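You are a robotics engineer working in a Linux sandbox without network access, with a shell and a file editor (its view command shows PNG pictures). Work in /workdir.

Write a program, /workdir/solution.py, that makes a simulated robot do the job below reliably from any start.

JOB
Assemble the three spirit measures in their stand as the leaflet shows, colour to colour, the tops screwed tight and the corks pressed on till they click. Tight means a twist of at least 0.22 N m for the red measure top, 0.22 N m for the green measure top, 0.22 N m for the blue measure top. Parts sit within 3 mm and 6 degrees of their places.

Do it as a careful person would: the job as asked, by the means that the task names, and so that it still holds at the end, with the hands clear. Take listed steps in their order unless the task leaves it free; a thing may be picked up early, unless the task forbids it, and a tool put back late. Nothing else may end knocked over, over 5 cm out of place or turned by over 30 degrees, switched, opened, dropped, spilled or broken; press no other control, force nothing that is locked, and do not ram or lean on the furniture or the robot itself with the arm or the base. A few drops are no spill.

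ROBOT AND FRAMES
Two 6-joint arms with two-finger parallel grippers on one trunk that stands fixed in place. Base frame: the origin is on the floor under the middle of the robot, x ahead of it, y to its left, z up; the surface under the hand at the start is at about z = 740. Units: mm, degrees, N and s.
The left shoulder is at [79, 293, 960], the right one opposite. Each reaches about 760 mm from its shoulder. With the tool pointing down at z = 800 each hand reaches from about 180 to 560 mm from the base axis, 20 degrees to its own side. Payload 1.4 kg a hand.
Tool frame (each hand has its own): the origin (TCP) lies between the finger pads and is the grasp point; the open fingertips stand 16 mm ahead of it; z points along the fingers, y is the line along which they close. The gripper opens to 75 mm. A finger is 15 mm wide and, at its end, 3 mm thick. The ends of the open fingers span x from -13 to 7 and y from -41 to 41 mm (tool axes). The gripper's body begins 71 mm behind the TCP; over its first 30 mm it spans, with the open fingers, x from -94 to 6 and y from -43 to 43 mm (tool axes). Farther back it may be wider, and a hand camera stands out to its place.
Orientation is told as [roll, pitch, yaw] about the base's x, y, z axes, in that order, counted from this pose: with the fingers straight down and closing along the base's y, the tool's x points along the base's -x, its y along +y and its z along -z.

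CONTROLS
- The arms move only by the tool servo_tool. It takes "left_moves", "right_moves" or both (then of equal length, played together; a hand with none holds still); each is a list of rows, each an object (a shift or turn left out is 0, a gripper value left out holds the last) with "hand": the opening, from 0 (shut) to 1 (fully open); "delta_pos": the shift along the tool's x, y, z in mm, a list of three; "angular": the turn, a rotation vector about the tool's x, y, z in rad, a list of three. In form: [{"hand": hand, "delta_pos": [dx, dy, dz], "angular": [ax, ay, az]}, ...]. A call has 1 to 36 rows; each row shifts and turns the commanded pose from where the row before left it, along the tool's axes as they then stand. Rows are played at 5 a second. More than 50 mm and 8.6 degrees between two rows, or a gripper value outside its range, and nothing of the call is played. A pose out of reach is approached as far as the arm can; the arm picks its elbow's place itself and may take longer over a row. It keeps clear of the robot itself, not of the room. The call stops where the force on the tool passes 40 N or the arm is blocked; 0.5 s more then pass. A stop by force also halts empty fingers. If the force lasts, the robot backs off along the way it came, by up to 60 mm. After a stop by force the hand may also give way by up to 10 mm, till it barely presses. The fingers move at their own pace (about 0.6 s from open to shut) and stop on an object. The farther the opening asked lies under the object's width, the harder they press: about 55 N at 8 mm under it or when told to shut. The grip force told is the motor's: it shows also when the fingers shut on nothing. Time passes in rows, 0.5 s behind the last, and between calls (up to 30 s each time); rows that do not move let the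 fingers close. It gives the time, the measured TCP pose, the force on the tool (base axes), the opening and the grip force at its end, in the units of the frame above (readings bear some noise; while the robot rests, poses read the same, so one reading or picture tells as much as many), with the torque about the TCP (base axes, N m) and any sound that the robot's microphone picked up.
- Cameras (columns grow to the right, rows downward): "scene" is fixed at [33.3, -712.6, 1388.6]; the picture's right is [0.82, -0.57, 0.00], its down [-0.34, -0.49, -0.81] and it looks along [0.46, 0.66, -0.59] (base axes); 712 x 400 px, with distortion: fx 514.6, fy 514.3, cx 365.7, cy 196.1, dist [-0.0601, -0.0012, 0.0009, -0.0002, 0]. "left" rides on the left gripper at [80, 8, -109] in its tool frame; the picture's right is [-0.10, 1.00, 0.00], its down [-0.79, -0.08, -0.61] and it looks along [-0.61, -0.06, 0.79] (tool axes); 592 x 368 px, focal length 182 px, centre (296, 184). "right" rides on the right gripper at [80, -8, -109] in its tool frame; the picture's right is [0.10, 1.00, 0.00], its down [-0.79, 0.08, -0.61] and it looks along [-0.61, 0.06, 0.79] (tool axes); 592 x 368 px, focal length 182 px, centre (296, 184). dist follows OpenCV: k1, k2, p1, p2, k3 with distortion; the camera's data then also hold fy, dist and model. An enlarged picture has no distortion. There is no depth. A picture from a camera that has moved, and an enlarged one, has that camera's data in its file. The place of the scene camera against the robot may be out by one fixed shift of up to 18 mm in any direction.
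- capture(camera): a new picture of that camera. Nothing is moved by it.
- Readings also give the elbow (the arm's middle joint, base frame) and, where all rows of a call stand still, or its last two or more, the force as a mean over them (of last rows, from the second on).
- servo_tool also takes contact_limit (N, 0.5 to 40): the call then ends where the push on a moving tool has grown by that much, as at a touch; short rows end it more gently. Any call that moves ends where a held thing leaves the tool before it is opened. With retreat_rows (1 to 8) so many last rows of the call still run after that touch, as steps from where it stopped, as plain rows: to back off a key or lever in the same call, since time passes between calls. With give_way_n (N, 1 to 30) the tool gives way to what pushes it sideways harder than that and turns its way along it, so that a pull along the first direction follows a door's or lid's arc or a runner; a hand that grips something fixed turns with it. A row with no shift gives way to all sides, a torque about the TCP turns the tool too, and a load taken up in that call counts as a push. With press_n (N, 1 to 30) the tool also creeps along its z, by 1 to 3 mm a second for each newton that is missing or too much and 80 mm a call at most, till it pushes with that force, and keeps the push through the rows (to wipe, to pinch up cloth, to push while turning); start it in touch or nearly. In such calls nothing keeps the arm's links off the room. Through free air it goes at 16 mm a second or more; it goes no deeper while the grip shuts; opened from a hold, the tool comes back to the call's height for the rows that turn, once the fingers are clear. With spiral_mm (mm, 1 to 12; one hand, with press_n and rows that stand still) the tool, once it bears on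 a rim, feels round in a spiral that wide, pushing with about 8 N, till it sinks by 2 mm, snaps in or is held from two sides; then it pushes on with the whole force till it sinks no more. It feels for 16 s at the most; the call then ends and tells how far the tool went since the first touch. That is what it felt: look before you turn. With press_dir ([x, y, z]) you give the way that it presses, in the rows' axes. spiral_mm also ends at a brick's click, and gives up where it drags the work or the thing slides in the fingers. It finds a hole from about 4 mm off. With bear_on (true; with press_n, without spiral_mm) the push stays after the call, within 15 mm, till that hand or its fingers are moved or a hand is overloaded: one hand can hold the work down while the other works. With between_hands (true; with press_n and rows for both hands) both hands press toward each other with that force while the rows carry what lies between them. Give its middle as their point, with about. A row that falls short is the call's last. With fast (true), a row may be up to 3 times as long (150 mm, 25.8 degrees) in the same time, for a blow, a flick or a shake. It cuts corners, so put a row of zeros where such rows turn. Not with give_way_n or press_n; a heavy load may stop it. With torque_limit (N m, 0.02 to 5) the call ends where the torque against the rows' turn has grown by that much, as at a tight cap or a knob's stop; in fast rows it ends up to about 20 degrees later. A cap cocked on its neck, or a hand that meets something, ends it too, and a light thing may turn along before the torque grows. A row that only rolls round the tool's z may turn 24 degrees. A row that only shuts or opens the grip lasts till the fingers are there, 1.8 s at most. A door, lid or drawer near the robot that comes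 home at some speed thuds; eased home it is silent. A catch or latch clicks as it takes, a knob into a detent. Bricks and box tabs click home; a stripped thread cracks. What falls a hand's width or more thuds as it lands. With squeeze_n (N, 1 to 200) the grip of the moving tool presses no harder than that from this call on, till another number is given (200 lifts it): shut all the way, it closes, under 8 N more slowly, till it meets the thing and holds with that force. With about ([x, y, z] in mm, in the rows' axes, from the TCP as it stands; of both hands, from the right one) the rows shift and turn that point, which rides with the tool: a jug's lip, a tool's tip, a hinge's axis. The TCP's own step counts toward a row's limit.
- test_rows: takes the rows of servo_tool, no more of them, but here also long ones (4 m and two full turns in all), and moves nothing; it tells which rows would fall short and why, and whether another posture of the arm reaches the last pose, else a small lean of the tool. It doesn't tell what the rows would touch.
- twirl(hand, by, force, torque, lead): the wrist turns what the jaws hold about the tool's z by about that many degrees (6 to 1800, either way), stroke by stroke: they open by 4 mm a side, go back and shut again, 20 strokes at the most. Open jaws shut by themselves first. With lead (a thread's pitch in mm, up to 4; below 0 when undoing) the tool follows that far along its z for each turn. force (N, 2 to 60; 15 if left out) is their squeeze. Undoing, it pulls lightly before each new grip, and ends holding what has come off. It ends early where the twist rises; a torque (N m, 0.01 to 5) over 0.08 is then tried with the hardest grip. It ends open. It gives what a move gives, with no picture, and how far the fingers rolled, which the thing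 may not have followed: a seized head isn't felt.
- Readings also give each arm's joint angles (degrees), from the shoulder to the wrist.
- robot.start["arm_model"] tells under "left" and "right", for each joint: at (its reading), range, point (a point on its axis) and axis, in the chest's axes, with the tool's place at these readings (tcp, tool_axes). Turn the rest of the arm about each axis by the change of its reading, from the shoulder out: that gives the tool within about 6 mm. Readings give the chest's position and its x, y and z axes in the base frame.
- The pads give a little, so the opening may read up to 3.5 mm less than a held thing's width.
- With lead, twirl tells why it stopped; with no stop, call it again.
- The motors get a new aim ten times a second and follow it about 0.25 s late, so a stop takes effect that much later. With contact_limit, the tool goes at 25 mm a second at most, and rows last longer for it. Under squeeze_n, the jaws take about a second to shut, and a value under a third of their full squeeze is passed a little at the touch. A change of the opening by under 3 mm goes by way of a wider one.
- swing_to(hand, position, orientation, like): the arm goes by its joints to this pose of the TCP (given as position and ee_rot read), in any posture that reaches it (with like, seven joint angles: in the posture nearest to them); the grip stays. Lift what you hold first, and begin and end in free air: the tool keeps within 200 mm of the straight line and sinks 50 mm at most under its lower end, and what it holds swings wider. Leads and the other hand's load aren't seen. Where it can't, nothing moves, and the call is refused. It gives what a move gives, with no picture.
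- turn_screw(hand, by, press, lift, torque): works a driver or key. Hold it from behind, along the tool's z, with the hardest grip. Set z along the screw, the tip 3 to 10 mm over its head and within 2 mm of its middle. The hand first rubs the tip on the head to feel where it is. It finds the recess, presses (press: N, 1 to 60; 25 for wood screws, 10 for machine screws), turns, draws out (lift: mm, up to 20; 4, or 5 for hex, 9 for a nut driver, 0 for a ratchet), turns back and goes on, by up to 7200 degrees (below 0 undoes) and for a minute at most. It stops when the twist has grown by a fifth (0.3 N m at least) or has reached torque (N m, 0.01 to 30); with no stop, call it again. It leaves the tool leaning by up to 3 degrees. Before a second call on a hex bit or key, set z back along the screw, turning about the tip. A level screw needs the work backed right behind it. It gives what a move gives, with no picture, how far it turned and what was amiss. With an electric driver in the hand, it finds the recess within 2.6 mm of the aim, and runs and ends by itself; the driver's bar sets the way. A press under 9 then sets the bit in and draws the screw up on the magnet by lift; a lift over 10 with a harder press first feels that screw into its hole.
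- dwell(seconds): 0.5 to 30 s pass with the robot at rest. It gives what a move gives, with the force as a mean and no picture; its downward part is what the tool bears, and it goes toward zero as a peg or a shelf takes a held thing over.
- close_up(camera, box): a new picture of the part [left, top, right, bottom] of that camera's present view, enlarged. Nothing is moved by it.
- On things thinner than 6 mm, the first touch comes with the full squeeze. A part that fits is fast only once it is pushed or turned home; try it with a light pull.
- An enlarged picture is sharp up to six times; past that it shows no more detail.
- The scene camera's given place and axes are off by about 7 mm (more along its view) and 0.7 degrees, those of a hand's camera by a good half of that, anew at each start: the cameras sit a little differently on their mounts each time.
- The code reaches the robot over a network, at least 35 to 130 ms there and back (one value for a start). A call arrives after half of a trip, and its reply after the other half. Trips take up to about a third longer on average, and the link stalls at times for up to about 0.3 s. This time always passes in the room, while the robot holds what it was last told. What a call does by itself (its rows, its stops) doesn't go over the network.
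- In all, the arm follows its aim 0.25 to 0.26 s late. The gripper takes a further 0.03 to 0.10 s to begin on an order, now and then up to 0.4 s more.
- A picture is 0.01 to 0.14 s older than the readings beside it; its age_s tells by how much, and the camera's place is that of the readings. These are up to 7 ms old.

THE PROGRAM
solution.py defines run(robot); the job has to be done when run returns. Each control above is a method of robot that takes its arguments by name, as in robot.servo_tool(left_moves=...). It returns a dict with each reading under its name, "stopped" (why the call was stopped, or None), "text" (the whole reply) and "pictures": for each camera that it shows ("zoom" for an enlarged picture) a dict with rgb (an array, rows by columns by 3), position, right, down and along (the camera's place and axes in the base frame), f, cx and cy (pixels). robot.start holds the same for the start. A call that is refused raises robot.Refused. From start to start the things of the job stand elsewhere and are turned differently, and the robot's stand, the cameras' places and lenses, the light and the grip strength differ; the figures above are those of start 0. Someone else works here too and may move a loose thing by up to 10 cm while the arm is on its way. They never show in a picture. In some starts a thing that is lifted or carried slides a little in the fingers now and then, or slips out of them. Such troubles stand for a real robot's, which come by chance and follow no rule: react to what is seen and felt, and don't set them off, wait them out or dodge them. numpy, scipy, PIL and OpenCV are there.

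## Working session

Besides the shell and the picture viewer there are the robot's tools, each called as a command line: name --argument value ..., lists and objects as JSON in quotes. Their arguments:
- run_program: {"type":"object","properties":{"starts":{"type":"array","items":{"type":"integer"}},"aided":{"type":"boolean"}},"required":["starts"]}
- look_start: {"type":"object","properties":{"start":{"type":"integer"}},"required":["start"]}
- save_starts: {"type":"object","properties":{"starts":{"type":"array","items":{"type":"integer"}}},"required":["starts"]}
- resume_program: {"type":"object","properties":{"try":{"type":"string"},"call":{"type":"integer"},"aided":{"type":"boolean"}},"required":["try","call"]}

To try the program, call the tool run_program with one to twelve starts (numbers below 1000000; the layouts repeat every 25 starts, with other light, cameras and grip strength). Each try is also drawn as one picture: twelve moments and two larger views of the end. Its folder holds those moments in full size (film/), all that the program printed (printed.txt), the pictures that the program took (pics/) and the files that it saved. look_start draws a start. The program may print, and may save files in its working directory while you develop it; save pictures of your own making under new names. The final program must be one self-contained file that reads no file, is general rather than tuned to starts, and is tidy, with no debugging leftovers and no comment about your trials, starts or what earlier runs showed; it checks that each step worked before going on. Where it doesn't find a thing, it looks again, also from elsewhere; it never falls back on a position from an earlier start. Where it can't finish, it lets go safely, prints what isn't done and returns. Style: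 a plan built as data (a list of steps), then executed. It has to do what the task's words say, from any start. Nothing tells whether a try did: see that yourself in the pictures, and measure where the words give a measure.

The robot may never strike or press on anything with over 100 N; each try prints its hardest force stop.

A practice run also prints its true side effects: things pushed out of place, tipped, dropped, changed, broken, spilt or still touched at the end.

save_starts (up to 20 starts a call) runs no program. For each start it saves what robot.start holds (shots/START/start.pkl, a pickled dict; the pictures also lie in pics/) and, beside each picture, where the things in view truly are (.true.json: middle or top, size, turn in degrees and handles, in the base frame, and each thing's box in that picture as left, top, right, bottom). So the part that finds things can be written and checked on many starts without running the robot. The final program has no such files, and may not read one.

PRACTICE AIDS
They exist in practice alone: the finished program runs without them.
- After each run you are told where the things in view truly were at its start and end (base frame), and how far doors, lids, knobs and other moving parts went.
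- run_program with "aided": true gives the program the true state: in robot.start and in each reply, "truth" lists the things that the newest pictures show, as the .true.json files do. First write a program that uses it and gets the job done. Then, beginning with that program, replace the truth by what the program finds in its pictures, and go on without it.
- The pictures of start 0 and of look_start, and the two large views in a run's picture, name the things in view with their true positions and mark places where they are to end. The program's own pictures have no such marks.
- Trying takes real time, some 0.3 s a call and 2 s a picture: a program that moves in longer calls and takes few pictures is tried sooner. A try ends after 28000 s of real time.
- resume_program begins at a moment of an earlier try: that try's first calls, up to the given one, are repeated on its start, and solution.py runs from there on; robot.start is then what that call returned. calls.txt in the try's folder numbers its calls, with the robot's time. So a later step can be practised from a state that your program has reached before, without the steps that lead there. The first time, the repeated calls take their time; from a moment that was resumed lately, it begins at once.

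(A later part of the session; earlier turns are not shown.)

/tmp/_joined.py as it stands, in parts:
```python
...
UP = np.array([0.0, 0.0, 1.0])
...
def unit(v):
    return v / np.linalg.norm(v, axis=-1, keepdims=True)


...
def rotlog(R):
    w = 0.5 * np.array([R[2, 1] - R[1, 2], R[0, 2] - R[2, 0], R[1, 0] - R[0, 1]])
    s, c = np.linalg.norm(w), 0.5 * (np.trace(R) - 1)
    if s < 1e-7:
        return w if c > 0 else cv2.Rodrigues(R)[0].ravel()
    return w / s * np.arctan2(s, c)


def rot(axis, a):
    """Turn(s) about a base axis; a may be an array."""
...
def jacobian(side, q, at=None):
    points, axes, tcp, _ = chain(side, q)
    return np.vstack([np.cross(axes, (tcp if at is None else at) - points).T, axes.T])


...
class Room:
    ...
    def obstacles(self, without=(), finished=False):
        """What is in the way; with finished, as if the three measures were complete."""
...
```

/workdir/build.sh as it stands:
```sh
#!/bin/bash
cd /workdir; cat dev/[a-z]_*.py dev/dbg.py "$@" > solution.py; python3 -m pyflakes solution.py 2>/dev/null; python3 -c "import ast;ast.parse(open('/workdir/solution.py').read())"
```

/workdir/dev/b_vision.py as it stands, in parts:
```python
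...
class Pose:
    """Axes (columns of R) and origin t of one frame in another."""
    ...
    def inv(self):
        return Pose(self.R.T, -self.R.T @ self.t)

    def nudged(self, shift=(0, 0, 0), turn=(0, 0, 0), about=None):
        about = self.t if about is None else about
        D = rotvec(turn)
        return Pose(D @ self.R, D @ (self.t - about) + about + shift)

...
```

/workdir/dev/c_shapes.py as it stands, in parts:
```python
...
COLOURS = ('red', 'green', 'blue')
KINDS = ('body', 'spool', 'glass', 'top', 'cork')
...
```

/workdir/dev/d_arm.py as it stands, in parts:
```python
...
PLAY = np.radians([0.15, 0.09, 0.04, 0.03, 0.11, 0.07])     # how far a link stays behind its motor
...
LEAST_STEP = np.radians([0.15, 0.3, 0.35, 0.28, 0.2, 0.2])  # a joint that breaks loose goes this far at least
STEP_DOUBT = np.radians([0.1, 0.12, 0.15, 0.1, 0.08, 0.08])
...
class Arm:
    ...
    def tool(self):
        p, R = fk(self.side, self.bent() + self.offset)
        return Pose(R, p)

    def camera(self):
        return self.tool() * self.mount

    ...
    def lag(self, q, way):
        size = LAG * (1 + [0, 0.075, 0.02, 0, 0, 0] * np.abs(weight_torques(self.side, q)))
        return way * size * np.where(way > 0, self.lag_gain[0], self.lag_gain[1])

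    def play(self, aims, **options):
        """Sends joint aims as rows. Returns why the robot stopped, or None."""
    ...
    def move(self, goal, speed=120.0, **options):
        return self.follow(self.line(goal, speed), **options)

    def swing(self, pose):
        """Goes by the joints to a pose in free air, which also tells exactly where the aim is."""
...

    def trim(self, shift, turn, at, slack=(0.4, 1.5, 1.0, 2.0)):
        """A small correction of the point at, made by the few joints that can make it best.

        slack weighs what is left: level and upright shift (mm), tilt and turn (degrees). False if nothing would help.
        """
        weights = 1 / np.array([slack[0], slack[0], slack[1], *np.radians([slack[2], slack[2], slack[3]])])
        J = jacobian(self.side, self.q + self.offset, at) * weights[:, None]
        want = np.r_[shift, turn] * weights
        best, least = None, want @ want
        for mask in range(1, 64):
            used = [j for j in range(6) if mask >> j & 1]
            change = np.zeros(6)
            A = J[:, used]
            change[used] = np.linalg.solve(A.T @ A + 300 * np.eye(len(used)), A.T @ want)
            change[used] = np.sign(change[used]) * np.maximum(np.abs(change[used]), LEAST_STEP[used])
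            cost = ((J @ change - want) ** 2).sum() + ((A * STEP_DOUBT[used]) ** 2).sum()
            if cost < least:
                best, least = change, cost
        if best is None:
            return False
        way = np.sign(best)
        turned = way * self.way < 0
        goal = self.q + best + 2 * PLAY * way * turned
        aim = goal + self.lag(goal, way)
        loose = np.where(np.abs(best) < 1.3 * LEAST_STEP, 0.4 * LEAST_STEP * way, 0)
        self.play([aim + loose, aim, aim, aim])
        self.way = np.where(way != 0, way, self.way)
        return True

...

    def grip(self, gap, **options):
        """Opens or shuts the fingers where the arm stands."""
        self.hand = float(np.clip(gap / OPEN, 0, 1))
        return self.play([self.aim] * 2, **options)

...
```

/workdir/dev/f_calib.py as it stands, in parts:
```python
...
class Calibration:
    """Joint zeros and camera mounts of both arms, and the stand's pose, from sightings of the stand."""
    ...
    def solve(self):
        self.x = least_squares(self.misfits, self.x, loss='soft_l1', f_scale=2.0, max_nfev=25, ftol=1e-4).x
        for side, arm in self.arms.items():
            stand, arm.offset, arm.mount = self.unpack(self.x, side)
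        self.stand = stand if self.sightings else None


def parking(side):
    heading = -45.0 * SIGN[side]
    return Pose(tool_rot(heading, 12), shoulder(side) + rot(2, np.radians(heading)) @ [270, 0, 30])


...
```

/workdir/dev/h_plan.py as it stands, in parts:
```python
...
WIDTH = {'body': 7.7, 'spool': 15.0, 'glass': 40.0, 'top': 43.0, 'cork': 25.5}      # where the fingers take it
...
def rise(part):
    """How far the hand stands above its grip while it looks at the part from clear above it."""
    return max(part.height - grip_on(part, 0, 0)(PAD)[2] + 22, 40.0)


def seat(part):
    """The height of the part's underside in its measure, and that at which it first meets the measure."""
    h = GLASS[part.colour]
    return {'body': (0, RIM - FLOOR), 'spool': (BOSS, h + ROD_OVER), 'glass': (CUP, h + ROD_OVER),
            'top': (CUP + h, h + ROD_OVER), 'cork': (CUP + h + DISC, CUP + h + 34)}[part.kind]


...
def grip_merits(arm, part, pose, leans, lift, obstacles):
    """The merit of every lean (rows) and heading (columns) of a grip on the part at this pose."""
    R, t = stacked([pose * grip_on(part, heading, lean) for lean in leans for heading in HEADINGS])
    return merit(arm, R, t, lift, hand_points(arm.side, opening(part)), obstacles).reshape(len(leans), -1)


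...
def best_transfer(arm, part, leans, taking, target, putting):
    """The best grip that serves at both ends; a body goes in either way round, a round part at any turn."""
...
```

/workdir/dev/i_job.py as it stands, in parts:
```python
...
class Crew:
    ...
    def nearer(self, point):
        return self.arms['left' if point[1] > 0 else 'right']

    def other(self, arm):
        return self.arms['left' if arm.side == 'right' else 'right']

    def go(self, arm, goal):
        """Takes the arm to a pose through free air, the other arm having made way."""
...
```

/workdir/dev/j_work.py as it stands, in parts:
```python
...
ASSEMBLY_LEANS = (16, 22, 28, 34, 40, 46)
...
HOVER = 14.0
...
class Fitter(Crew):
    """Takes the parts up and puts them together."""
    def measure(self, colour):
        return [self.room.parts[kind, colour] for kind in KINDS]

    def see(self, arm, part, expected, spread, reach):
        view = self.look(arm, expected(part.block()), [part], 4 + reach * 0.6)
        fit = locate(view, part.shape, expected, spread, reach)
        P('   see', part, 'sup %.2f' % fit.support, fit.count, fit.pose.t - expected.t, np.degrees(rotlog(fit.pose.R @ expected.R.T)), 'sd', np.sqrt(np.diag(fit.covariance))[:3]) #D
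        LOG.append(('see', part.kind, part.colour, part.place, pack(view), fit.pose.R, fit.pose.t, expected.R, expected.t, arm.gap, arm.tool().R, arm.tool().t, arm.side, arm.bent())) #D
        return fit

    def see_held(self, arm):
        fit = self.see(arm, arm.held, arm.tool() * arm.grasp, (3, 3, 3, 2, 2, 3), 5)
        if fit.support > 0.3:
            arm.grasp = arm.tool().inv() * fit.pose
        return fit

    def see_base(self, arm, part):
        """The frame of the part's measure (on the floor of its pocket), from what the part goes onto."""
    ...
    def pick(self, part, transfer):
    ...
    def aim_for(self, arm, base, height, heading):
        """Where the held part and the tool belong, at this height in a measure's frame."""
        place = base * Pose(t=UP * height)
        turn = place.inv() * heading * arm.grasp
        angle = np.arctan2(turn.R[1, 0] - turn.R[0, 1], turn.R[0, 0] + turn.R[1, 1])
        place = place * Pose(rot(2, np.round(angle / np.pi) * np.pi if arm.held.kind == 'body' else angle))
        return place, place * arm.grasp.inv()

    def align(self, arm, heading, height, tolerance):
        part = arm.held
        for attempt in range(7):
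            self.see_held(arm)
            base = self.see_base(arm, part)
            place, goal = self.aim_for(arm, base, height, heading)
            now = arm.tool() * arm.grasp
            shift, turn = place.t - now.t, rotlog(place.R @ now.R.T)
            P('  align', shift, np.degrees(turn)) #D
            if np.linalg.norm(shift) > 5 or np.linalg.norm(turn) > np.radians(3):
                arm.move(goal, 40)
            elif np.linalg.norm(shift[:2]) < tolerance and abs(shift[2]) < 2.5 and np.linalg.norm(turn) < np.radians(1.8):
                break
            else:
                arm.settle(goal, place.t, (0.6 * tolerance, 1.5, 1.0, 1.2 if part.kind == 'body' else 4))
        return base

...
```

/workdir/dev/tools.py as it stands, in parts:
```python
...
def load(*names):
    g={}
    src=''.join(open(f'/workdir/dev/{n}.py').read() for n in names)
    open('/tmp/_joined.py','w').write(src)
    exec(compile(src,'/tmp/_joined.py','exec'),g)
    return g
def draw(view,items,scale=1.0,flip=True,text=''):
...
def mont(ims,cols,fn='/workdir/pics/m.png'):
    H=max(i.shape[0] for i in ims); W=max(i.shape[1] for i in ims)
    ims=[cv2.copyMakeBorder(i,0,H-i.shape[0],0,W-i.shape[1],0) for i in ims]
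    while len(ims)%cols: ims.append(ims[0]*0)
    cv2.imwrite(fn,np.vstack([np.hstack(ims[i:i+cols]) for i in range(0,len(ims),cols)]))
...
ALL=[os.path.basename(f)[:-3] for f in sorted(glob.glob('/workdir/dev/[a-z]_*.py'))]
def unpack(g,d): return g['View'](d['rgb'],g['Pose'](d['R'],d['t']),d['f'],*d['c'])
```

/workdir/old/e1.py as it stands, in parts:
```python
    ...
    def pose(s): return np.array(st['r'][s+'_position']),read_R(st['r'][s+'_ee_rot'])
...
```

View /workdir/runs/009_start9/film.png

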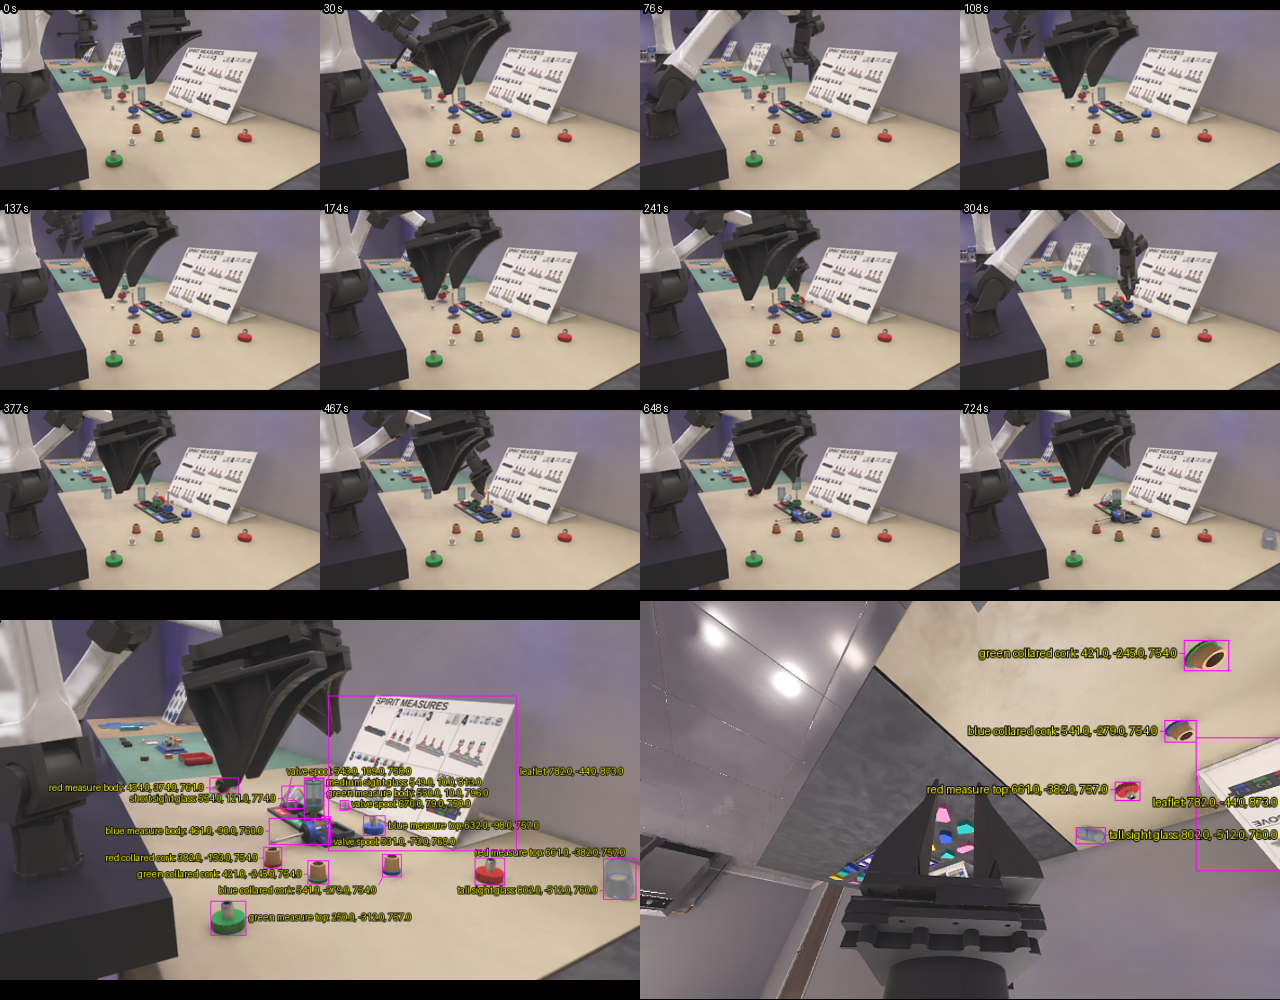

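```bash
cd /workdir; for s in 0 2; do echo == $s; grep -v '   see\|   stand\|  scan' runs/009_start$s/out.txt | cut -c1-150; done
```

```text
== 0
fingers 0.7333560977505933 [ 3.76  0.14 -2.39]
fingers 0.7618365764131956 [ 9.5   2.65 -1.17]
cal [  -7.97 -132.42   -0.34    1.29] [ 1.21  0.14  0.9   3.53  0.61  0.77  0.79 -3.06 -3.5  -0.28 -0.07  0.08] [ 1.41 -0.54  1.03  0.74  0.98 -1.94  
leaflet (array([ 709.42, -134.43,  743.01]), array([ 0.01, -0.01,  0.03]))
surveyed 156.7 []
PICK red body left score 15.2 [538.5  155.01 735.78] lean 34 137.1
  off [  2.83  -5.59 -41.22]
  off [ -2.93   1.95 -13.63]
  off [-0.02  1.45 -1.86]
  gripped 6.7 48.9 [35.9   0.18 61.48]
FIT red body 178.1
  align [ 3.35 -3.36 -8.81] [-0.25 -0.56  0.84]
  align [3.65 0.14 2.96] [-0.25 -0.83  0.4 ]
  align [0.74 0.75 2.23] [-0.34 -0.08  0.99]
  align [0.55 0.56 2.73] [-0.07 -0.09 -0.5 ]
  align [2.86 2.56 2.98] [ 0.03 -0.63  1.03]
  align [0.06 0.19 1.63] [ 0.05  0.05 -0.75]
  DOWN to 0 [-0.08  0.33  3.5 ] [-0.3, -0.1, 0.1] None
  FINAL [-2.46 -0.13 -1.52]
PICK green body left score 15.2 [427.99 314.41 737.13] lean 46 217.9
  off [ -4.85  -0.48 -59.55]
  off [ -3.64  -1.53 -11.52]
  off [-0.66 -1.2  -0.77]
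  gripped 6.4 50.7 [47.62 -0.08 52.74]
FIT green body 233.7
  align [  1.8   -2.83 -12.93] [-0.21 -0.36  2.94]
  align [-0.12 -3.07  0.83] [-0.3  -0.04 -2.3 ]
  align [3.15 0.97 0.99] [ 0.07 -0.16 -0.24]
  align [ 0.95 -1.19  1.05] [-0.66  0.34 -0.27]
  align [-0.65  0.48  0.28] [-0.32  0.5   0.21]
  align [ 0.59 -0.08  0.78] [-0.34  0.28 -0.33]
  align [-0.3  -0.01  0.73] [-0.41  0.53  0.18]
  DOWN to 0 [-0.58 -0.32  3.08] [-0.2, -0.4, 1.4] None
  FINAL [-1.42  0.99 -0.44]
no plan blue body
PICK spool for the red measure right score 14.1 [420.99 196.04 739.8 ] lean 40 161.5
  off [  0.2    3.15 -38.06]
  off [ -1.21  -0.39 -14.02]
  off [ 0.54  1.6  -0.32]
  gripped 13.9 31.4 [11.56  0.29 22.15]
FIT spool for the red measure 301.2
  align [  2.66  -1.55 -12.37] [0.05 1.44 0.14]
  align [-1.38 -0.03 -1.68] [-0.23 -0.02 -0.03]
  align [-0.32  1.24  2.46] [ 0.37 -0.33 -0.56]
  align [ 0.06 -0.06  1.71] [-0.37 -0.63  0.29]
  DOWN to 76.0 [ 2.2  -3.02 84.06] [-0.3, -0.8, 2.8] None
  DOWN to 45.0 [ -1.6  -12.67  49.95] [0.3, -0.6, 2.9] None
  FINAL [-0.6  -0.77 43.03]
PICK spool for the green measure right score 14.1 [389.65 -31.94 739.89] lean 22 332.8
  off [ -3.94  -0.18 -40.91]
  off [ -1.07  -0.14 -11.37]
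  off [0.16 0.62 0.38]
  gripped 13.9 31.9 [ 4.09  0.68 22.59]
FIT spool for the green measure 347.7
  align [  1.24  -1.6  -14.9 ] [ 0.3   1.06 -0.46]
  align [-0.74 -2.34 -0.88] [-0.    0.36 -0.24]
  align [-0.19  1.69  1.87] [1.08 0.12 0.25]
  align [0.24 0.14 0.54] [0.42 0.02 1.27]
  DOWN to 89.0 [-0.43 -1.32 90.21] [0.2, -0.1, 1.2] None
  DOWN to 45.0 [ 0.08 -1.15 47.15] [-0.4, -0.5, 1.9] None
  FINAL [ 2.29  0.02 45.14]
PICK red glass right score 15.4 [285.65 215.58 740.17] lean 28 380.0
  off [ -1.9    2.5  -37.62]
  off [ 0.37  0.68 -9.21]
  off [-0.11 -0.67 -2.66]
  gripped 38.6 21.0 [ 9.2  -0.73 30.84]
FIT red glass 399.3
  align [  1.68  -0.47 -10.86] [ 0.87  0.01 -0.44]
  align [2.98 0.46 3.94] [ 0.31 -0.29 -0.16]
  align [ 0.98  1.4  -0.77] [-0.3   1.6   0.19]
  align [ 0.23  0.13 -1.26] [-0.74  1.7   0.95]
  align [ 0.25  0.14 -1.26] [-0.74  1.71  0.95]
  align [ 0.26  0.15 -1.26] [-0.73  1.72  0.95]
  align [ 0.22  0.13 -1.23] [-0.73  1.71  0.95]
  DOWN to 76.0 [ 0.47  0.9  76.88] [-5.0, -3.2, -0.2] None
  DOWN to 39.7 [ 0.87 -0.55 44.03] [0.1, -0.2, 2.9] None
  FINAL [ 0.37  0.43 39.58]
PICK green glass right score 15.4 [311.27 -63.32 740.13] lean 22 435.1
  off [ -2.2   -1.3  -42.63]
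  off [ -2.25  -1.64 -10.31]
  off [-0.83 -0.49  0.13]
  gripped 38.9 21.3 [14.68  0.67 41.3 ]
FIT green glass 451.0
  align [  3.42  -1.1  -14.71] [ 0.08  0.99 -0.43]
  align [ 2.45 -0.43 -1.49] [ 0.22  0.09 -0.3 ]
  align [-0.44  1.23  1.96] [ 1.05 -0.36  0.09]
  align [-1.11  0.05  3.87] [ 1.02 -1.64  1.  ]
  align [-0.16  0.08  1.72] [ 1.02 -1.68  1.26]
  align [0.46 0.17 2.12] [ 0.89 -1.69  1.56]
  align [ 0.27 -0.74 -0.68] [ 0.82 -1.49  0.63]
  DOWN to 89.0 [-0.35 -1.18 86.36] [5.8, 2.2, -0.4] None
  DOWN to 39.7 [ 0.6  -2.28 43.46] [-0.3, 0.6, 1.9] None
  FINAL [ 1.64  0.01 38.99]
== 2
fingers 0.7182614568831622 [-5.92 -3.86  4.05]
fingers 0.7710761107663281 [-0.36  3.9  -0.92]
cal [-14.76   7.42   1.5   -0.34] [-0.81 -0.16  0.65  2.86 -1.14 -0.42 -0.18  5.12  5.26 -0.64 -0.36  0.1 ] [-0.66 -0.55  1.32  3.05 -0.99 -1.12  1.55
leaflet (array([698.3 ,  -3.61, 743.44]), array([-0.  , -0.01, -0.07]))
surveyed 152.4 []
PICK red body left score 15.2 [635.36  58.45 736.51] lean 46 128.4
  off [  0.32  -3.29 -45.23]
  off [ -0.3   -2.72 -10.41]
  off [ 0.86 -2.5   2.5 ]
  gripped 6.6 47.2 [48.15  0.89 52.18]
FIT red body 175.0
  align [ 8.08 -4.19 -2.61] [-0.55 -1.6   0.72]
  align [ 1.08 -1.71  0.93] [ 0.01 -0.6   0.04]
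  align [0.43 0.98 0.87] [ 0.17 -0.51  1.15]
  align [0.14 0.71 0.94] [ 0.51 -0.37  0.23]
  align [0.53 0.33 1.5 ] [ 0.62 -0.42 -0.06]
  align [ 2.01 -1.67  2.08] [-0.16 -0.68  0.25]
  align [0.71 1.81 1.33] [ 1.11 -0.39 -0.3 ]
  DOWN to 0 [ 0.84 -0.47  1.53] [0.8, -0.6, 0.7] None
  FINAL [-0.01 -0.87 -1.98]
PICK green body left score 15.3 [454.45 219.51 736.88] lean 28 223.9
  off [ -4.17  -0.11 -57.3 ]
  off [ -3.7    0.76 -14.04]
  off [-1.32 -0.38 -2.54]
  gripped 6.4 44.4 [30.91 -0.34 65.17]
FIT green body 241.0
  align [  1.33  -2.21 -10.83] [ 0.03 -0.09  0.7 ]
  align [ 0.3  -2.51  2.46] [-0.26 -0.04 -0.15]
  align [0.47 1.93 2.2 ] [ 0.71 -0.14  0.12]
  align [-0.29 -0.34  2.22] [0.09 0.11 0.8 ]
  DOWN to 0 [ 0.5  -0.24  0.09] [-2.3, 0.9, 0.7] None
  FINAL [ 0.03  0.5  -2.3 ]
PICK blue body right score 15.4 [293.99 179.63 739.12] lean 28 156.6
  off [ -3.25   3.12 -69.15]
  off [  0.22  -0.19 -13.88]
  off [-0.29 -1.1   0.56]
  gripped 6.6 46.4 [30.96 -0.55 63.65]
FIT blue body 290.6
  align [  3.64   0.79 -10.47] [ 0.52 -0.11 -1.92]
  align [ 0.85  0.64 -0.02] [ 0.45  0.44 -0.17]
  align [-0.77  1.67  0.23] [0.43 0.63 1.5 ]
  align [ 0.15 -0.23  0.33] [0.18 0.39 0.01]
  DOWN to 0 [0.44 0.13 3.12] [0.1, 0.5, 1.3] None
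  FINAL [ 2.47 -0.07 -1.39]
PICK spool for the red measure left score 14.2 [381.52 136.08 740.46] lean 22 273.1
  off [ -4.29   0.01 -41.28]
  off [ -3.19  -0.76 -12.22]
  off [-1.47 -1.16  0.07]
  gripped 13.8 33.6 [ 7.11 -1.08 23.96]
FIT spool for the red measure 344.5
  align [  0.73   1.27 -17.71] [0.2  1.13 0.22]
  align [ 0.54  1.55 -3.69] [-0.04  0.22  0.39]
  align [-0.3  -1.17  1.49] [-0.9   0.17  0.11]
  align [ 0.28 -0.21  1.76] [-0.47 -0.1  -1.07]
  DOWN to 76.0 [-0.19  1.18 73.78] [1.0, -1.2, 1.6] None
  DOWN to 45.0 [ 0.03  1.08 47.76] [0.2, -0.3, 1.0] None
  FINAL [-2.76 -0.38 44.29]
PICK spool for the green measure left score 14.0 [428.42 302.65 739.96] lean 28 373.8
  off [ -1.99   1.87 -42.59]
  off [ -0.99   0.16 -11.37]
  off [-1.03 -0.75 -0.54]
  gripped 13.8 33.4 [ 9.23 -0.39 22.87]
FIT spool for the green measure 389.4
  align [ -2.08  -4.04 -16.96] [ 0.61  0.97 -0.59]
  align [-3.82 -0.34 -3.54] [ 0.55  0.57 -0.37]
  align [-1.27 -1.68 -2.06] [ 0.18  0.03 -0.34]
  align [ 0.57  1.29 -1.36] [ 0.81 -0.29  1.22]
  align [ 0.71  0.67 -0.32] [ 0.52 -0.27  1.71]
  align [ 1.37 -0.97  1.53] [ 0.01 -0.26  2.79]
  align [ 1.31 -0.31 -2.25] [ 0.27 -0.    2.56]
  DOWN to 89.0 [ 1.25  0.56 90.53] [0.0, -0.3, 1.5] None
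  DOWN to 45.0 [ 1.39  1.32 46.57] [-1.7, 0.6, 0.8] None
  FINAL [ 0.55  1.24 45.  ]
PICK spool for the blue measure left score 12.8 [647.1  370.75 739.26] lean 46 439.3
  off [  1.42  -0.48 -45.73]
  off [ -0.63  -0.1  -11.2 ]
  off [ 0.6  -0.14 -0.62]
  gripped 14.0 31.2 [12.32 -0.79 20.74]
FIT spool for the blue measure 455.6
  align [  1.83  -2.84 -10.74] [0.19 0.71 0.59]
  align [1.22 0.18 1.04] [-0.1   0.01 -0.03]
  align [1.6  1.91 1.04] [-0.13  0.35  0.93]
  align [-1.61  1.02 -3.83] [ 0.42  1.39 -0.21]
  align [-0.45 -0.4  -2.19] [-0.1   1.29  0.17]
  align [ 0.04  0.05 -1.8 ] [ 0.28  1.03 -0.25]
  DOWN to 108.0 [  0.97  -0.4  115.36] [-4.2, 4.5, 0.7] None
  DOWN to 45.0 [  7.39  24.09 102.81] [-1.3, 3.8, 8.4] None
  FINAL [-2.    1.49 45.89]
PICK red glass left score 15.3 [605.06 187.37 739.36] lean 28 499.6
  off [  2.62   2.36 -44.97]
  off [  0.4    1.45 -11.52]
  off [3.34 0.45 3.16]
  gripped 38.8 21.0 [ 7.77 -0.81 27.43]
FIT red glass 518.7
  align [  0.14  -6.   -14.51] [ 0.11  0.75 -0.48]
  align [-0.95  0.76 -1.  ] [ 0.31  0.31 -0.25]
  align [ 0.71  1.33 -0.44] [ 0.62 -0.09 -1.42]
  align [ 0.58  0.62 -0.33] [ 0.36 -0.15 -1.03]
  align [ 0.31 -0.15 -0.42] [-0.13 -0.01 -0.26]
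  DOWN to 76.0 [ 0.85 -1.36 78.73] [0.3, 0.2, 1.2] None
  DOWN to 39.7 [ 0.51  0.03 42.74] [-1.5, 1.5, 3.7] None
  FINAL [ 0.63 -1.24 38.61]
PICK green glass left score 15.4 [333.84 -18.03 740.56] lean 34 555.7
  off [ -2.15   0.19 -40.27]
  off [ -1.35   0.06 -11.41]
  off [-0.11 -1.11  1.29]
  gripped 39.2 21.6 [19.52 -1.95 38.49]
FIT green glass 570.3
  align [  3.27   1.66 -13.88] [0.04 0.9  0.26]
  align [-1.12 -0.55 -2.53] [0.2  0.16 0.29]
  align [ 0.05 -1.06 -0.08] [ 0.18 -0.28  0.03]
  align [ 0.42 -0.53 -0.18] [ 0.46 -0.47 -0.4 ]
  align [-0.15 -0.16 -0.76] [ 0.57 -0.4  -0.46]
  DOWN to 89.0 [ 1.7  -0.37 89.09] [0.4, 0.0, 1.3] None
  DOWN to 39.7 [ 0.66 -0.26 41.28] [0.4, 0.2, 2.3] None
  FINAL [ 0.94 -0.2  39.71]
PICK blue glass left score 15.4 [375.25 390.1  740.47] lean 46 604.7
  off [ -3.69  -0.95 -45.14]
  off [ -1.24  -0.56 -10.67]
  off [-0.38 -0.74  0.06]
  gripped 38.8 22.2 [40.54 -0.91 47.  ]
FIT blue glass 620.5
  align [ 1.3  -5.96 -9.89] [ 0.06 -0.01 -0.26]
  align [-0.25  0.24 -1.63] [0.29 0.12 0.  ]
  DOWN to 108.0 [ -0.31  -0.71 110.39] [0.2, 0.1, 1.9] None
  DOWN to 39.7 [-1.29 -0.67 42.74] [-1.1, 1.2, 1.1] None
  FINAL [-1.52 -0.25 40.36]
```

```bash
cd /workdir; grep -n 'scan\|cal\|leaflet' runs/009_start2/out.txt | cut -c1-220; tail -5 runs/009_start2/calls.txt | cut -c1-250; head -5 runs/009_start2/calls.txt | cut -c1-250; ls runs/009_start2/pics | wc -l; du -sh runs; df -h /workdir | tail -1
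```

```text
3:cal [-14.76   7.42   1.5   -0.34] [-0.81 -0.16  0.65  2.86 -1.14 -0.42 -0.18  5.12  5.26 -0.64 -0.36  0.1 ] [-0.66 -0.55  1.32  3.05 -0.99 -1.12  1.55 -2.05 -1.37  0.69 -0.24 -0.14] 78.5
4:leaflet (array([698.3 ,  -3.61, 743.44]), array([-0.  , -0.01, -0.07]))
5:  scan blue body [293.99 179.63 739.12] sup 0.74 247 blue -75
6:  scan spool for the red measure [381.52 136.08 740.46] sup 0.88 119 None -0
7:  scan red cork [409.61  48.56 739.79] sup 0.73 155 red -0
8:  scan green glass [333.84 -18.03 740.56] sup 0.47 266 green 0
9:  scan blue glass [375.25 390.1  740.47] sup 0.72 281 blue -0
10:  scan spool for the green measure [428.42 302.65 739.96] sup 0.87 119 None 0
11:  scan green body [454.45 219.51 736.88] sup 0.74 280 green 70
12:  scan spool for the blue measure [647.1  370.75 739.26] sup 0.82 101 None 0
13:  scan red glass [605.06 187.37 739.36] sup 0.63 295 red 0
14:  scan red body [635.36  58.45 736.51] sup 0.68 246 red 51
15:  scan red top [658.27  47.4  740.2 ] sup 0.00 0 None 0
16:  scan green cork [ 410.49 -293.19  739.17] sup 0.77 176 green 0
17:  scan blue top [ 414.99 -152.54  740.87] sup 0.81 157 blue 0
18:  scan blue cork [ 608.88 -130.72  737.96] sup 0.85 164 blue -0
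19:  scan green top [ 550.62 -278.07  737.92] sup 0.72 157 green 0
20:  scan red top [ 682.33 -361.37  734.83] sup 0.81 180 red 0
467 637.9 s close_up
468 639.2 s servo_tool
469 640.2 s servo_tool
470 643.8 s servo_tool
471 643.8 s close_up
1 1.6 s swing_to
2 2.8 s servo_tool
3 4.3 s swing_to
4 5.5 s servo_tool
5 9.9 s servo_tool
432
1.1G	runs
/dev/vda        252G  2.5G   79G   4% /
```

```bash
cd /workdir; cat > a5.py <<'E'
import sys; sys.path.insert(0,'dev')
from tools import *
g=load(*ALL); Pose=g['Pose']
L=pickle.load(open('runs/009_start2/log.pkl','rb'))
S=[e for e in L if e[0]=='see']
for i,e in enumerate(S):
    if 0: print(i,e[1:4])
def show(idx,cols=4,sc=0.55):
    ims=[]
    for i in idx:
        e=S[i]; v=unpack(g,e[4]); sh=g['part_shape'](e[1],None if e[1]=='spool' else e[2])
        v.screens=[(g['hand_shape'](e[9])[1],Pose(e[10],e[11]))]
        ims.append(draw(v,[(sh,Pose(e[5],e[6]))],sc,text=f'{i} {e[1]} {e[2]} {e[3]}'))
    mont(ims,cols)
idx=[i for i,e in enumerate(S) if e[1]=='spool' and e[2]=='blue' and e[3]=='hand']
print(idx)
show([idx[-4],idx[-4]+1,idx[-3],idx[-3]+1,idx[-2],idx[-2]+1,idx[-1],idx[-1]+1],4,0.6)
E
python3 a5.py
```

```text
[76, 77, 79, 81, 83, 85, 87, 89, 91]
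```

View /workdir/pics/m.png

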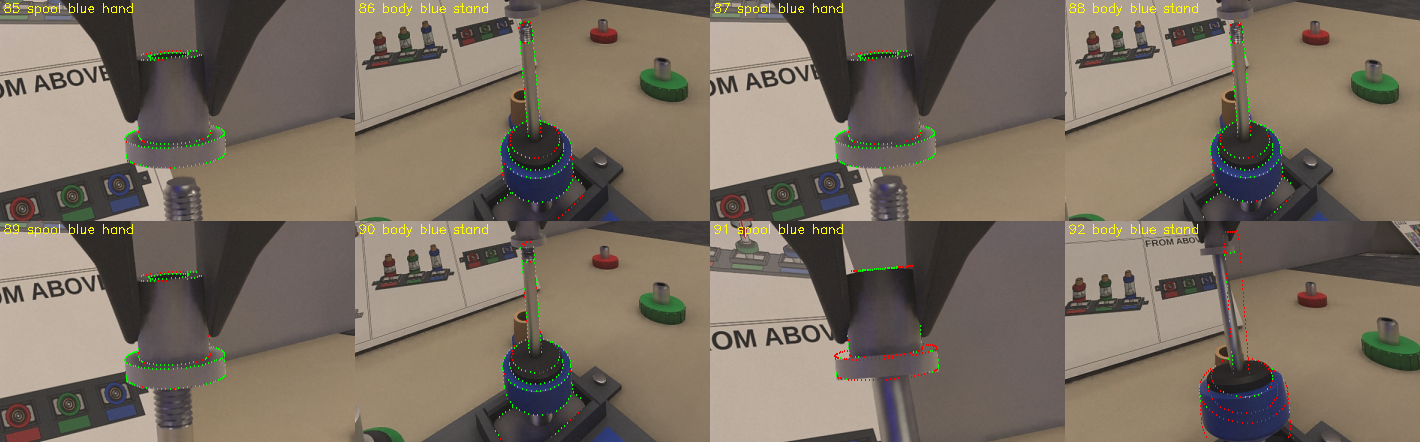

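```bash
cd /workdir; python3 - <<'E'
import re
s=open('dev/d_arm.py').read()
s=s.replace("""        return way * size * np.where(way > 0, self.lag_gain[0], self.lag_gain[1])
""","""        return size * ((1 + way) * self.lag_gain[0] - (1 - way) * self.lag_gain[1]) / 2
""")
a=s.index("    def trim(self"); b=s.index("    def grip(self")
s=s[:a]+'''    def step(self, change, rest=3):
        """Moves some joints by a little and leaves the others stuck where they are."""
        way = np.sign(change)
        goal = self.q + change + 2 * PLAY * way * (way * self.way < 0)
        aim = goal + self.lag(goal, way)
        loose = np.where(np.abs(change) < 1.3 * LEAST_STEP, 0.4 * LEAST_STEP * way, 0)
        self.way = np.where(way != 0, way, self.way)
        return self.play([aim + loose] + [aim] * rest)

    def trim(self, shift, turn, at, slack, slant):
        """A small correction of the point at, made by the few joints that can make it best. False if none would help."""
        weights = np.diag(1 / np.array([slack[0], slack[0], slack[1], *np.radians([slack[2], slack[2], slack[3]])]))
        weights[:2, 2] = -np.asarray(slant) / slack[0]
        J, want = weights @ jacobian(self.side, self.q + self.offset, at), weights @ np.r_[shift, turn]
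        best, least = None, want @ want
        for mask in range(1, 64):
            used = [j for j in range(6) if mask >> j & 1]
            change = np.zeros(6)
            A = J[:, used]
            change[used] = np.linalg.solve(A.T @ A + 300 * np.eye(len(used)), A.T @ want)
            change[used] = np.sign(change[used]) * np.maximum(np.abs(change[used]), LEAST_STEP[used])
            cost = ((J @ change - want) ** 2).sum() + 0.5 * ((A * STEP_DOUBT[used]) ** 2).sum()
            if cost < least:
                best, least = change, cost
        if best is not None:
            self.step(best)
        return best is not None

    def settle(self, goal, at=None, slack=(0.5, 1.0, 0.8, 1.5), tries=4, slant=(0, 0)):
        """Trims the tool to a pose near by, going by the joints' readings.

        slack weighs what is left at the point at: level and upright shift (mm), tilt and turn (degrees).
        """
        at = goal.t if at is None else at
        for _ in range(tries):
            now = self.tool()
            point = now(goal.inv()(at))
            P('      trim', at - point, (at - point)[:2] - np.array(slant) * (at - point)[2], np.degrees(rotlog(goal.R @ now.R.T))) #D
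            if not self.trim(at - point, rotlog(goal.R @ now.R.T), point, slack, slant):
                break

    def slant(self, point):
        """How far a point goes sideways for each millimetre that the shoulder alone raises it."""
        way = jacobian(self.side, self.q + self.offset, point)[:3, 1]
        return way[:2] / way[2]

    def dip(self, depth, point):
        """Lowers a point by the shoulder alone, so that no other joint slips on the way."""
        angle = -depth / jacobian(self.side, self.q + self.offset, point)[2, 1]
        way = np.eye(6)[1] * np.sign(angle)
        goal = self.q + way * (abs(angle) + 2 * PLAY[1] * (angle * self.way[1] < 0))
        self.way[1] = way[1]
        shares = np.r_[np.linspace(0, 1, int(abs(depth) / 2.5) + 2), 1, 1]
        return self.play([self.q + share * (goal - self.q) + self.lag(goal, way) for share in shares])

'''+s[b:]
open('dev/d_arm.py','w').write(s)

s=open('dev/j_work.py').read()
a=s.index("    def align(self"); 
s=s[:a]+'''    def offset(self, arm, bias=0.0):
        """Looks at the held part and at what it goes onto; gives that measure's frame and the held part's pose."""
        self.see_held(arm)
        base = self.see_base(arm, arm.held)
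        now = arm.tool() * arm.grasp
        return base.nudged(bias * unit(now.t - arm.camera().t)), now

    def align(self, arm, heading, entry, tolerance, bias):
        """Brings the held part to where a dip of the shoulder takes it in; gives the gap that is left."""
        for attempt in range(6):
            base, now = self.offset(arm, bias)
            place, goal = self.aim_for(arm, base, entry, heading)
            slant = arm.slant(now.t)
            shift, turn = place.t - now.t, rotlog(place.R @ now.R.T)
            miss = np.linalg.norm(shift[:2] - slant * shift[2])
            P('  align', shift[:2] - slant * shift[2], 'gap %.1f' % -shift[2], np.degrees(turn)) #D
            if miss < tolerance * (1 + 0.15 * attempt) and -6.5 < shift[2] < -0.7 and np.linalg.norm(turn) < np.radians(2.6):
                break
            hover = np.r_[slant, 1] * 3.5
            if np.linalg.norm(shift + hover) > 5 or np.linalg.norm(turn) > np.radians(3):
                arm.move(goal.nudged(hover + UP), 40)
            arm.settle(goal.nudged(hover), place.t + hover, (0.5 * tolerance, 1.6, 1.2, 1.2 if arm.held.kind == 'body' else 5), 6, slant)
        return -shift[2]

    def release(self, arm, pose, place):
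        part = arm.held
        arm.grip(WIDTH[part.kind] + 14)
        arm.play([arm.aim] * 2)
        arm.held, part.pose, part.place = None, pose, place

    def fit(self, part, transfer):
        arm = transfer.arm
        depth, entry = seat(part)
        heading = transfer.target * transfer.grip
        P('FIT', part, arm.reply['clock']) #D
        pocket = self.room.pocket(part.colour)
        self.go(arm, self.aim_for(arm, pocket, entry + HOVER, heading)[1])
        for attempt in range(6):
            gap = self.align(arm, heading, entry, 0.5, (0, 0.9, -0.9, 0, 1.6, -1.6)[attempt])
            before = arm.tool() * arm.grasp
            arm.dip(gap + 6, before.t)
            sunk = before.t[2] - (arm.tool() * arm.grasp).t[2] - gap
            base, now = self.offset(arm)
            P('  DIP', 'sunk %.1f' % sunk, base.inv()(now.t) - UP * entry, arm.reply[arm.side + '_contact_force']) #D
            if base.inv()(now.t)[2] < entry - 1.5:
                break
            arm.dip(-4, now.t)
        return base
'''
open('dev/j_work.py','w').write(s)
E
cat > dev/dbg.py <<'E'

import pickle,time,base64,zlib
np.set_printoptions(precision=2,suppress=True,linewidth=190)
OUT=open('out.txt','w'); LOG=[]
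def P(*a): print(*a,file=OUT,flush=True)
def pack(v): return dict(rgb=v.rgb,R=v.pose.R,t=v.pose.t,f=v.f,c=v.centre+0.5)
def dump(): pickle.dump(LOG,open('log.pkl','wb'))
class Counted:
    def __init__(s,robot,n=0): s.robot,s.n,s.start,s.Refused=robot,n,robot.start,robot.Refused
    def __getattr__(s,name):
        f=getattr(s.robot,name)
        def call(**k):
            s.n+=1
            return f(**k)
        return call
def _p(p): return None if p is None else (p.R.tolist(),p.t.tolist())
def _u(p): return None if p is None else Pose(*p)
def checkpoint(job,label):
    n=job.arms['left'].robot.n
    st=dict(n=n,label=label,active=job.active and job.active.side,stand=_p(job.room.stand),labels=job.room.labels,leaflet=_p(job.room.leaflet),
        parts={k:(_p(p.pose),p.place) for k,p in job.room.parts.items()},
        arms={s:dict(offset=a.offset.tolist(),mount=_p(a.mount),gain=a.lag_gain.tolist(),way=a.way.tolist(),hand=a.hand,held=a.held and (a.held.kind,a.held.colour),grasp=_p(a.grasp),aim=a.aim.tolist()) for s,a in job.arms.items()})
    P('CHECKPOINT',n,label); open('state_%d.txt'%n,'w').write(repr(st))
def restore(job,st):
    r=job.room; r.stand,r.labels,r.leaflet,r.surveyed=_u(st['stand']),st['labels'],_u(st['leaflet']),True
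    for k,(p,pl) in st['parts'].items(): r.parts[k].pose,r.parts[k].place=_u(p),pl
    for s,d in st['arms'].items():
        a=job.arms[s]; a.offset,a.mount,a.lag_gain,a.way,a.hand,a.grasp,a.aim=np.array(d['offset']),_u(d['mount']),np.array(d['gain']),np.array(d['way']),d['hand'],_u(d['grasp']),np.array(d['aim'])
        a.held=d['held'] and r.parts[d['held']]
    job.active=st['active'] and job.arms[st['active']]; job.arms['left'].robot.n=st['n']
E
python3 - <<'E'
import pickle
L=pickle.load(open('/workdir/runs/009_start2/log.pkl','rb'))
x=[e for e in L if e[0]=='cal'][0][3]
src='''
X=%r
def plan(job,part,side=None):
    room=job.room; pocket=room.pocket(part.colour); depth,entry=seat(part); target=pocket*Pose(t=UP*depth); best=None
    for arm in (job.nearer(pocket.t),job.other(job.nearer(pocket.t))):
        a=grip_merits(arm,part,part.pose,ASSEMBLY_LEANS,rise(part),room.obstacles([part]))
        b=grip_merits(arm,part,target,ASSEMBLY_LEANS,entry-depth+HOVER,room.obstacles(job.measure(part.colour)[:KINDS.index(part.kind)+1]))
        t=best_transfer(arm,part,ASSEMBLY_LEANS,a,target,b)
        if best is None or t.score>best.score+3: best=t
    return best
def run(robot):
    job=Fitter(Counted(robot,471)); room=job.room
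    try:
        cal=Calibration(job.arms)
        for side,arm in job.arms.items(): room.stand,arm.offset,arm.mount=cal.unpack(np.array(X),side)
        room.leaflet=Pose(rot(2,-0.07),[698.3,-3.6,743.4]); room.surveyed=True
        for c in COLOURS:
            for k in KINDS[:3]:
                p=room.parts[k,c]; p.pose=room.pocket(c)*Pose(t=UP*seat(p)[0]); p.place='stand'
        for k,t in {('cork','red'):[409.6,48.6,739.8],('cork','green'):[410.5,-293.2,739.2],('cork','blue'):[608.9,-130.7,738],('top','blue'):[415,-152.5,740.9],('top','green'):[550.6,-278,738],('top','red'):[682.3,-361.4,734.8]}.items():
            room.parts[k].pose=Pose(t=t); room.parts[k].place='table'
        for side in ('left','right'): job.arms[side].swing(parking(side))
        for c in ('blue','green'):
            part=room.parts['top',c]; t=plan(job,part); arm=t.arm
            job.pick(part,t); base=job.fit(part,t)
            checkpoint(job,'top on '+c)
            arm.dip(4,arm.tool().t); base,now=job.offset(arm); P('deeper',base.inv()(now.t)-UP*seat(part)[0],arm.reply[arm.side+'_contact_force'])
            job.release(arm,now,'stand')
            f=job.see(arm,part,now,(3,3,3,2,2,3),6); b=job.see_base(arm,part); P('released',b.inv()(f.pose.t)-UP*seat(part)[0],np.degrees(rotlog(f.pose.R))); part.pose=f.pose
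            checkpoint(job,'released '+c)
            arm.move(arm.tool().nudged(UP*40),60)
    finally: dump()
'''%(x.tolist(),)
open('/workdir/e8.py','w').write(src)
E
./build.sh e8.py
```

```text
(no output)
```

resume_program --try "009_start2" --call 471

```text
start 2: the program ran to its end; ended at 798 s after 129 calls; force stops 0; side effects: none; picture: runs/010_start2/film.png
truly, at the start (base frame, mm): red measure body middle [649.0, 62.0, 781.0], turned 50.0 degrees; valve spool middle [661.0, 373.0, 750.0], turned -76.0 degrees; short sight glass middle [620.0, 190.0, 758.0], turned -163.0 degrees; green measure body middle [467.0, 220.0, 788.0], turned 68.0 degrees; valve spool middle [395.0, 138.0, 750.0], turned 53.0 degrees; medium sight glass middle [349.0, -15.0, 764.0], turned 5.0 degrees; blue measure body middle [307.0, 181.0, 797.0], turned 106.0 degrees; valve spool middle [441.0, 302.0, 750.0], turned 65.0 degrees; tall sight glass middle [387.0, 389.0, 774.0], turned -98.0 degrees; red measure top middle [700.0, -357.0, 757.0], turned 121.0 degrees; red collared cork middle [424.0, 52.0, 754.0], turned -50.0 degrees; green measure top middle [567.0, -274.0, 757.0], turned 168.0 degrees; green collared cork middle [425.0, -290.0, 754.0], turned 58.0 degrees; blue measure top middle [429.0, -151.0, 757.0], turned 140.0 degrees; blue collared cork middle [625.0, -128.0, 754.0], turned 66.0 degrees
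truly, at the end (base frame, mm): red measure body middle [551.0, 104.0, 789.0], turned 90.0 degrees; valve spool middle [550.0, -83.0, 803.0], turned 100.0 degrees; short sight glass middle [551.0, 105.0, 806.0], turned 167.0 degrees; green measure body middle [549.0, 10.0, 796.0], turned 90.0 degrees; valve spool middle [551.0, 104.0, 803.0], turned 60.0 degrees; medium sight glass middle [549.0, 10.0, 812.0], turned 22.0 degrees; blue measure body middle [550.0, -84.0, 805.0], turned 90.0 degrees; valve spool middle [549.0, 10.0, 803.0], turned 19.0 degrees; tall sight glass middle [550.0, -84.0, 822.0], turned -150.0 degrees; red measure top middle [700.0, -357.0, 757.0], turned 121.0 degrees; red collared cork middle [424.0, 52.0, 754.0], turned -50.0 degrees; green measure top middle [549.0, 10.0, 858.0], turned -115.0 degrees; green collared cork middle [425.0, -290.0, 754.0], turned 58.0 degrees; blue measure top middle [550.0, -84.0, 877.0], turned 141.0 degrees; blue collared cork middle [625.0, -128.0, 754.0], turned 66.0 degrees; leaflet middle [810.0, -4.0, 873.0], turned -94.0 degrees
```

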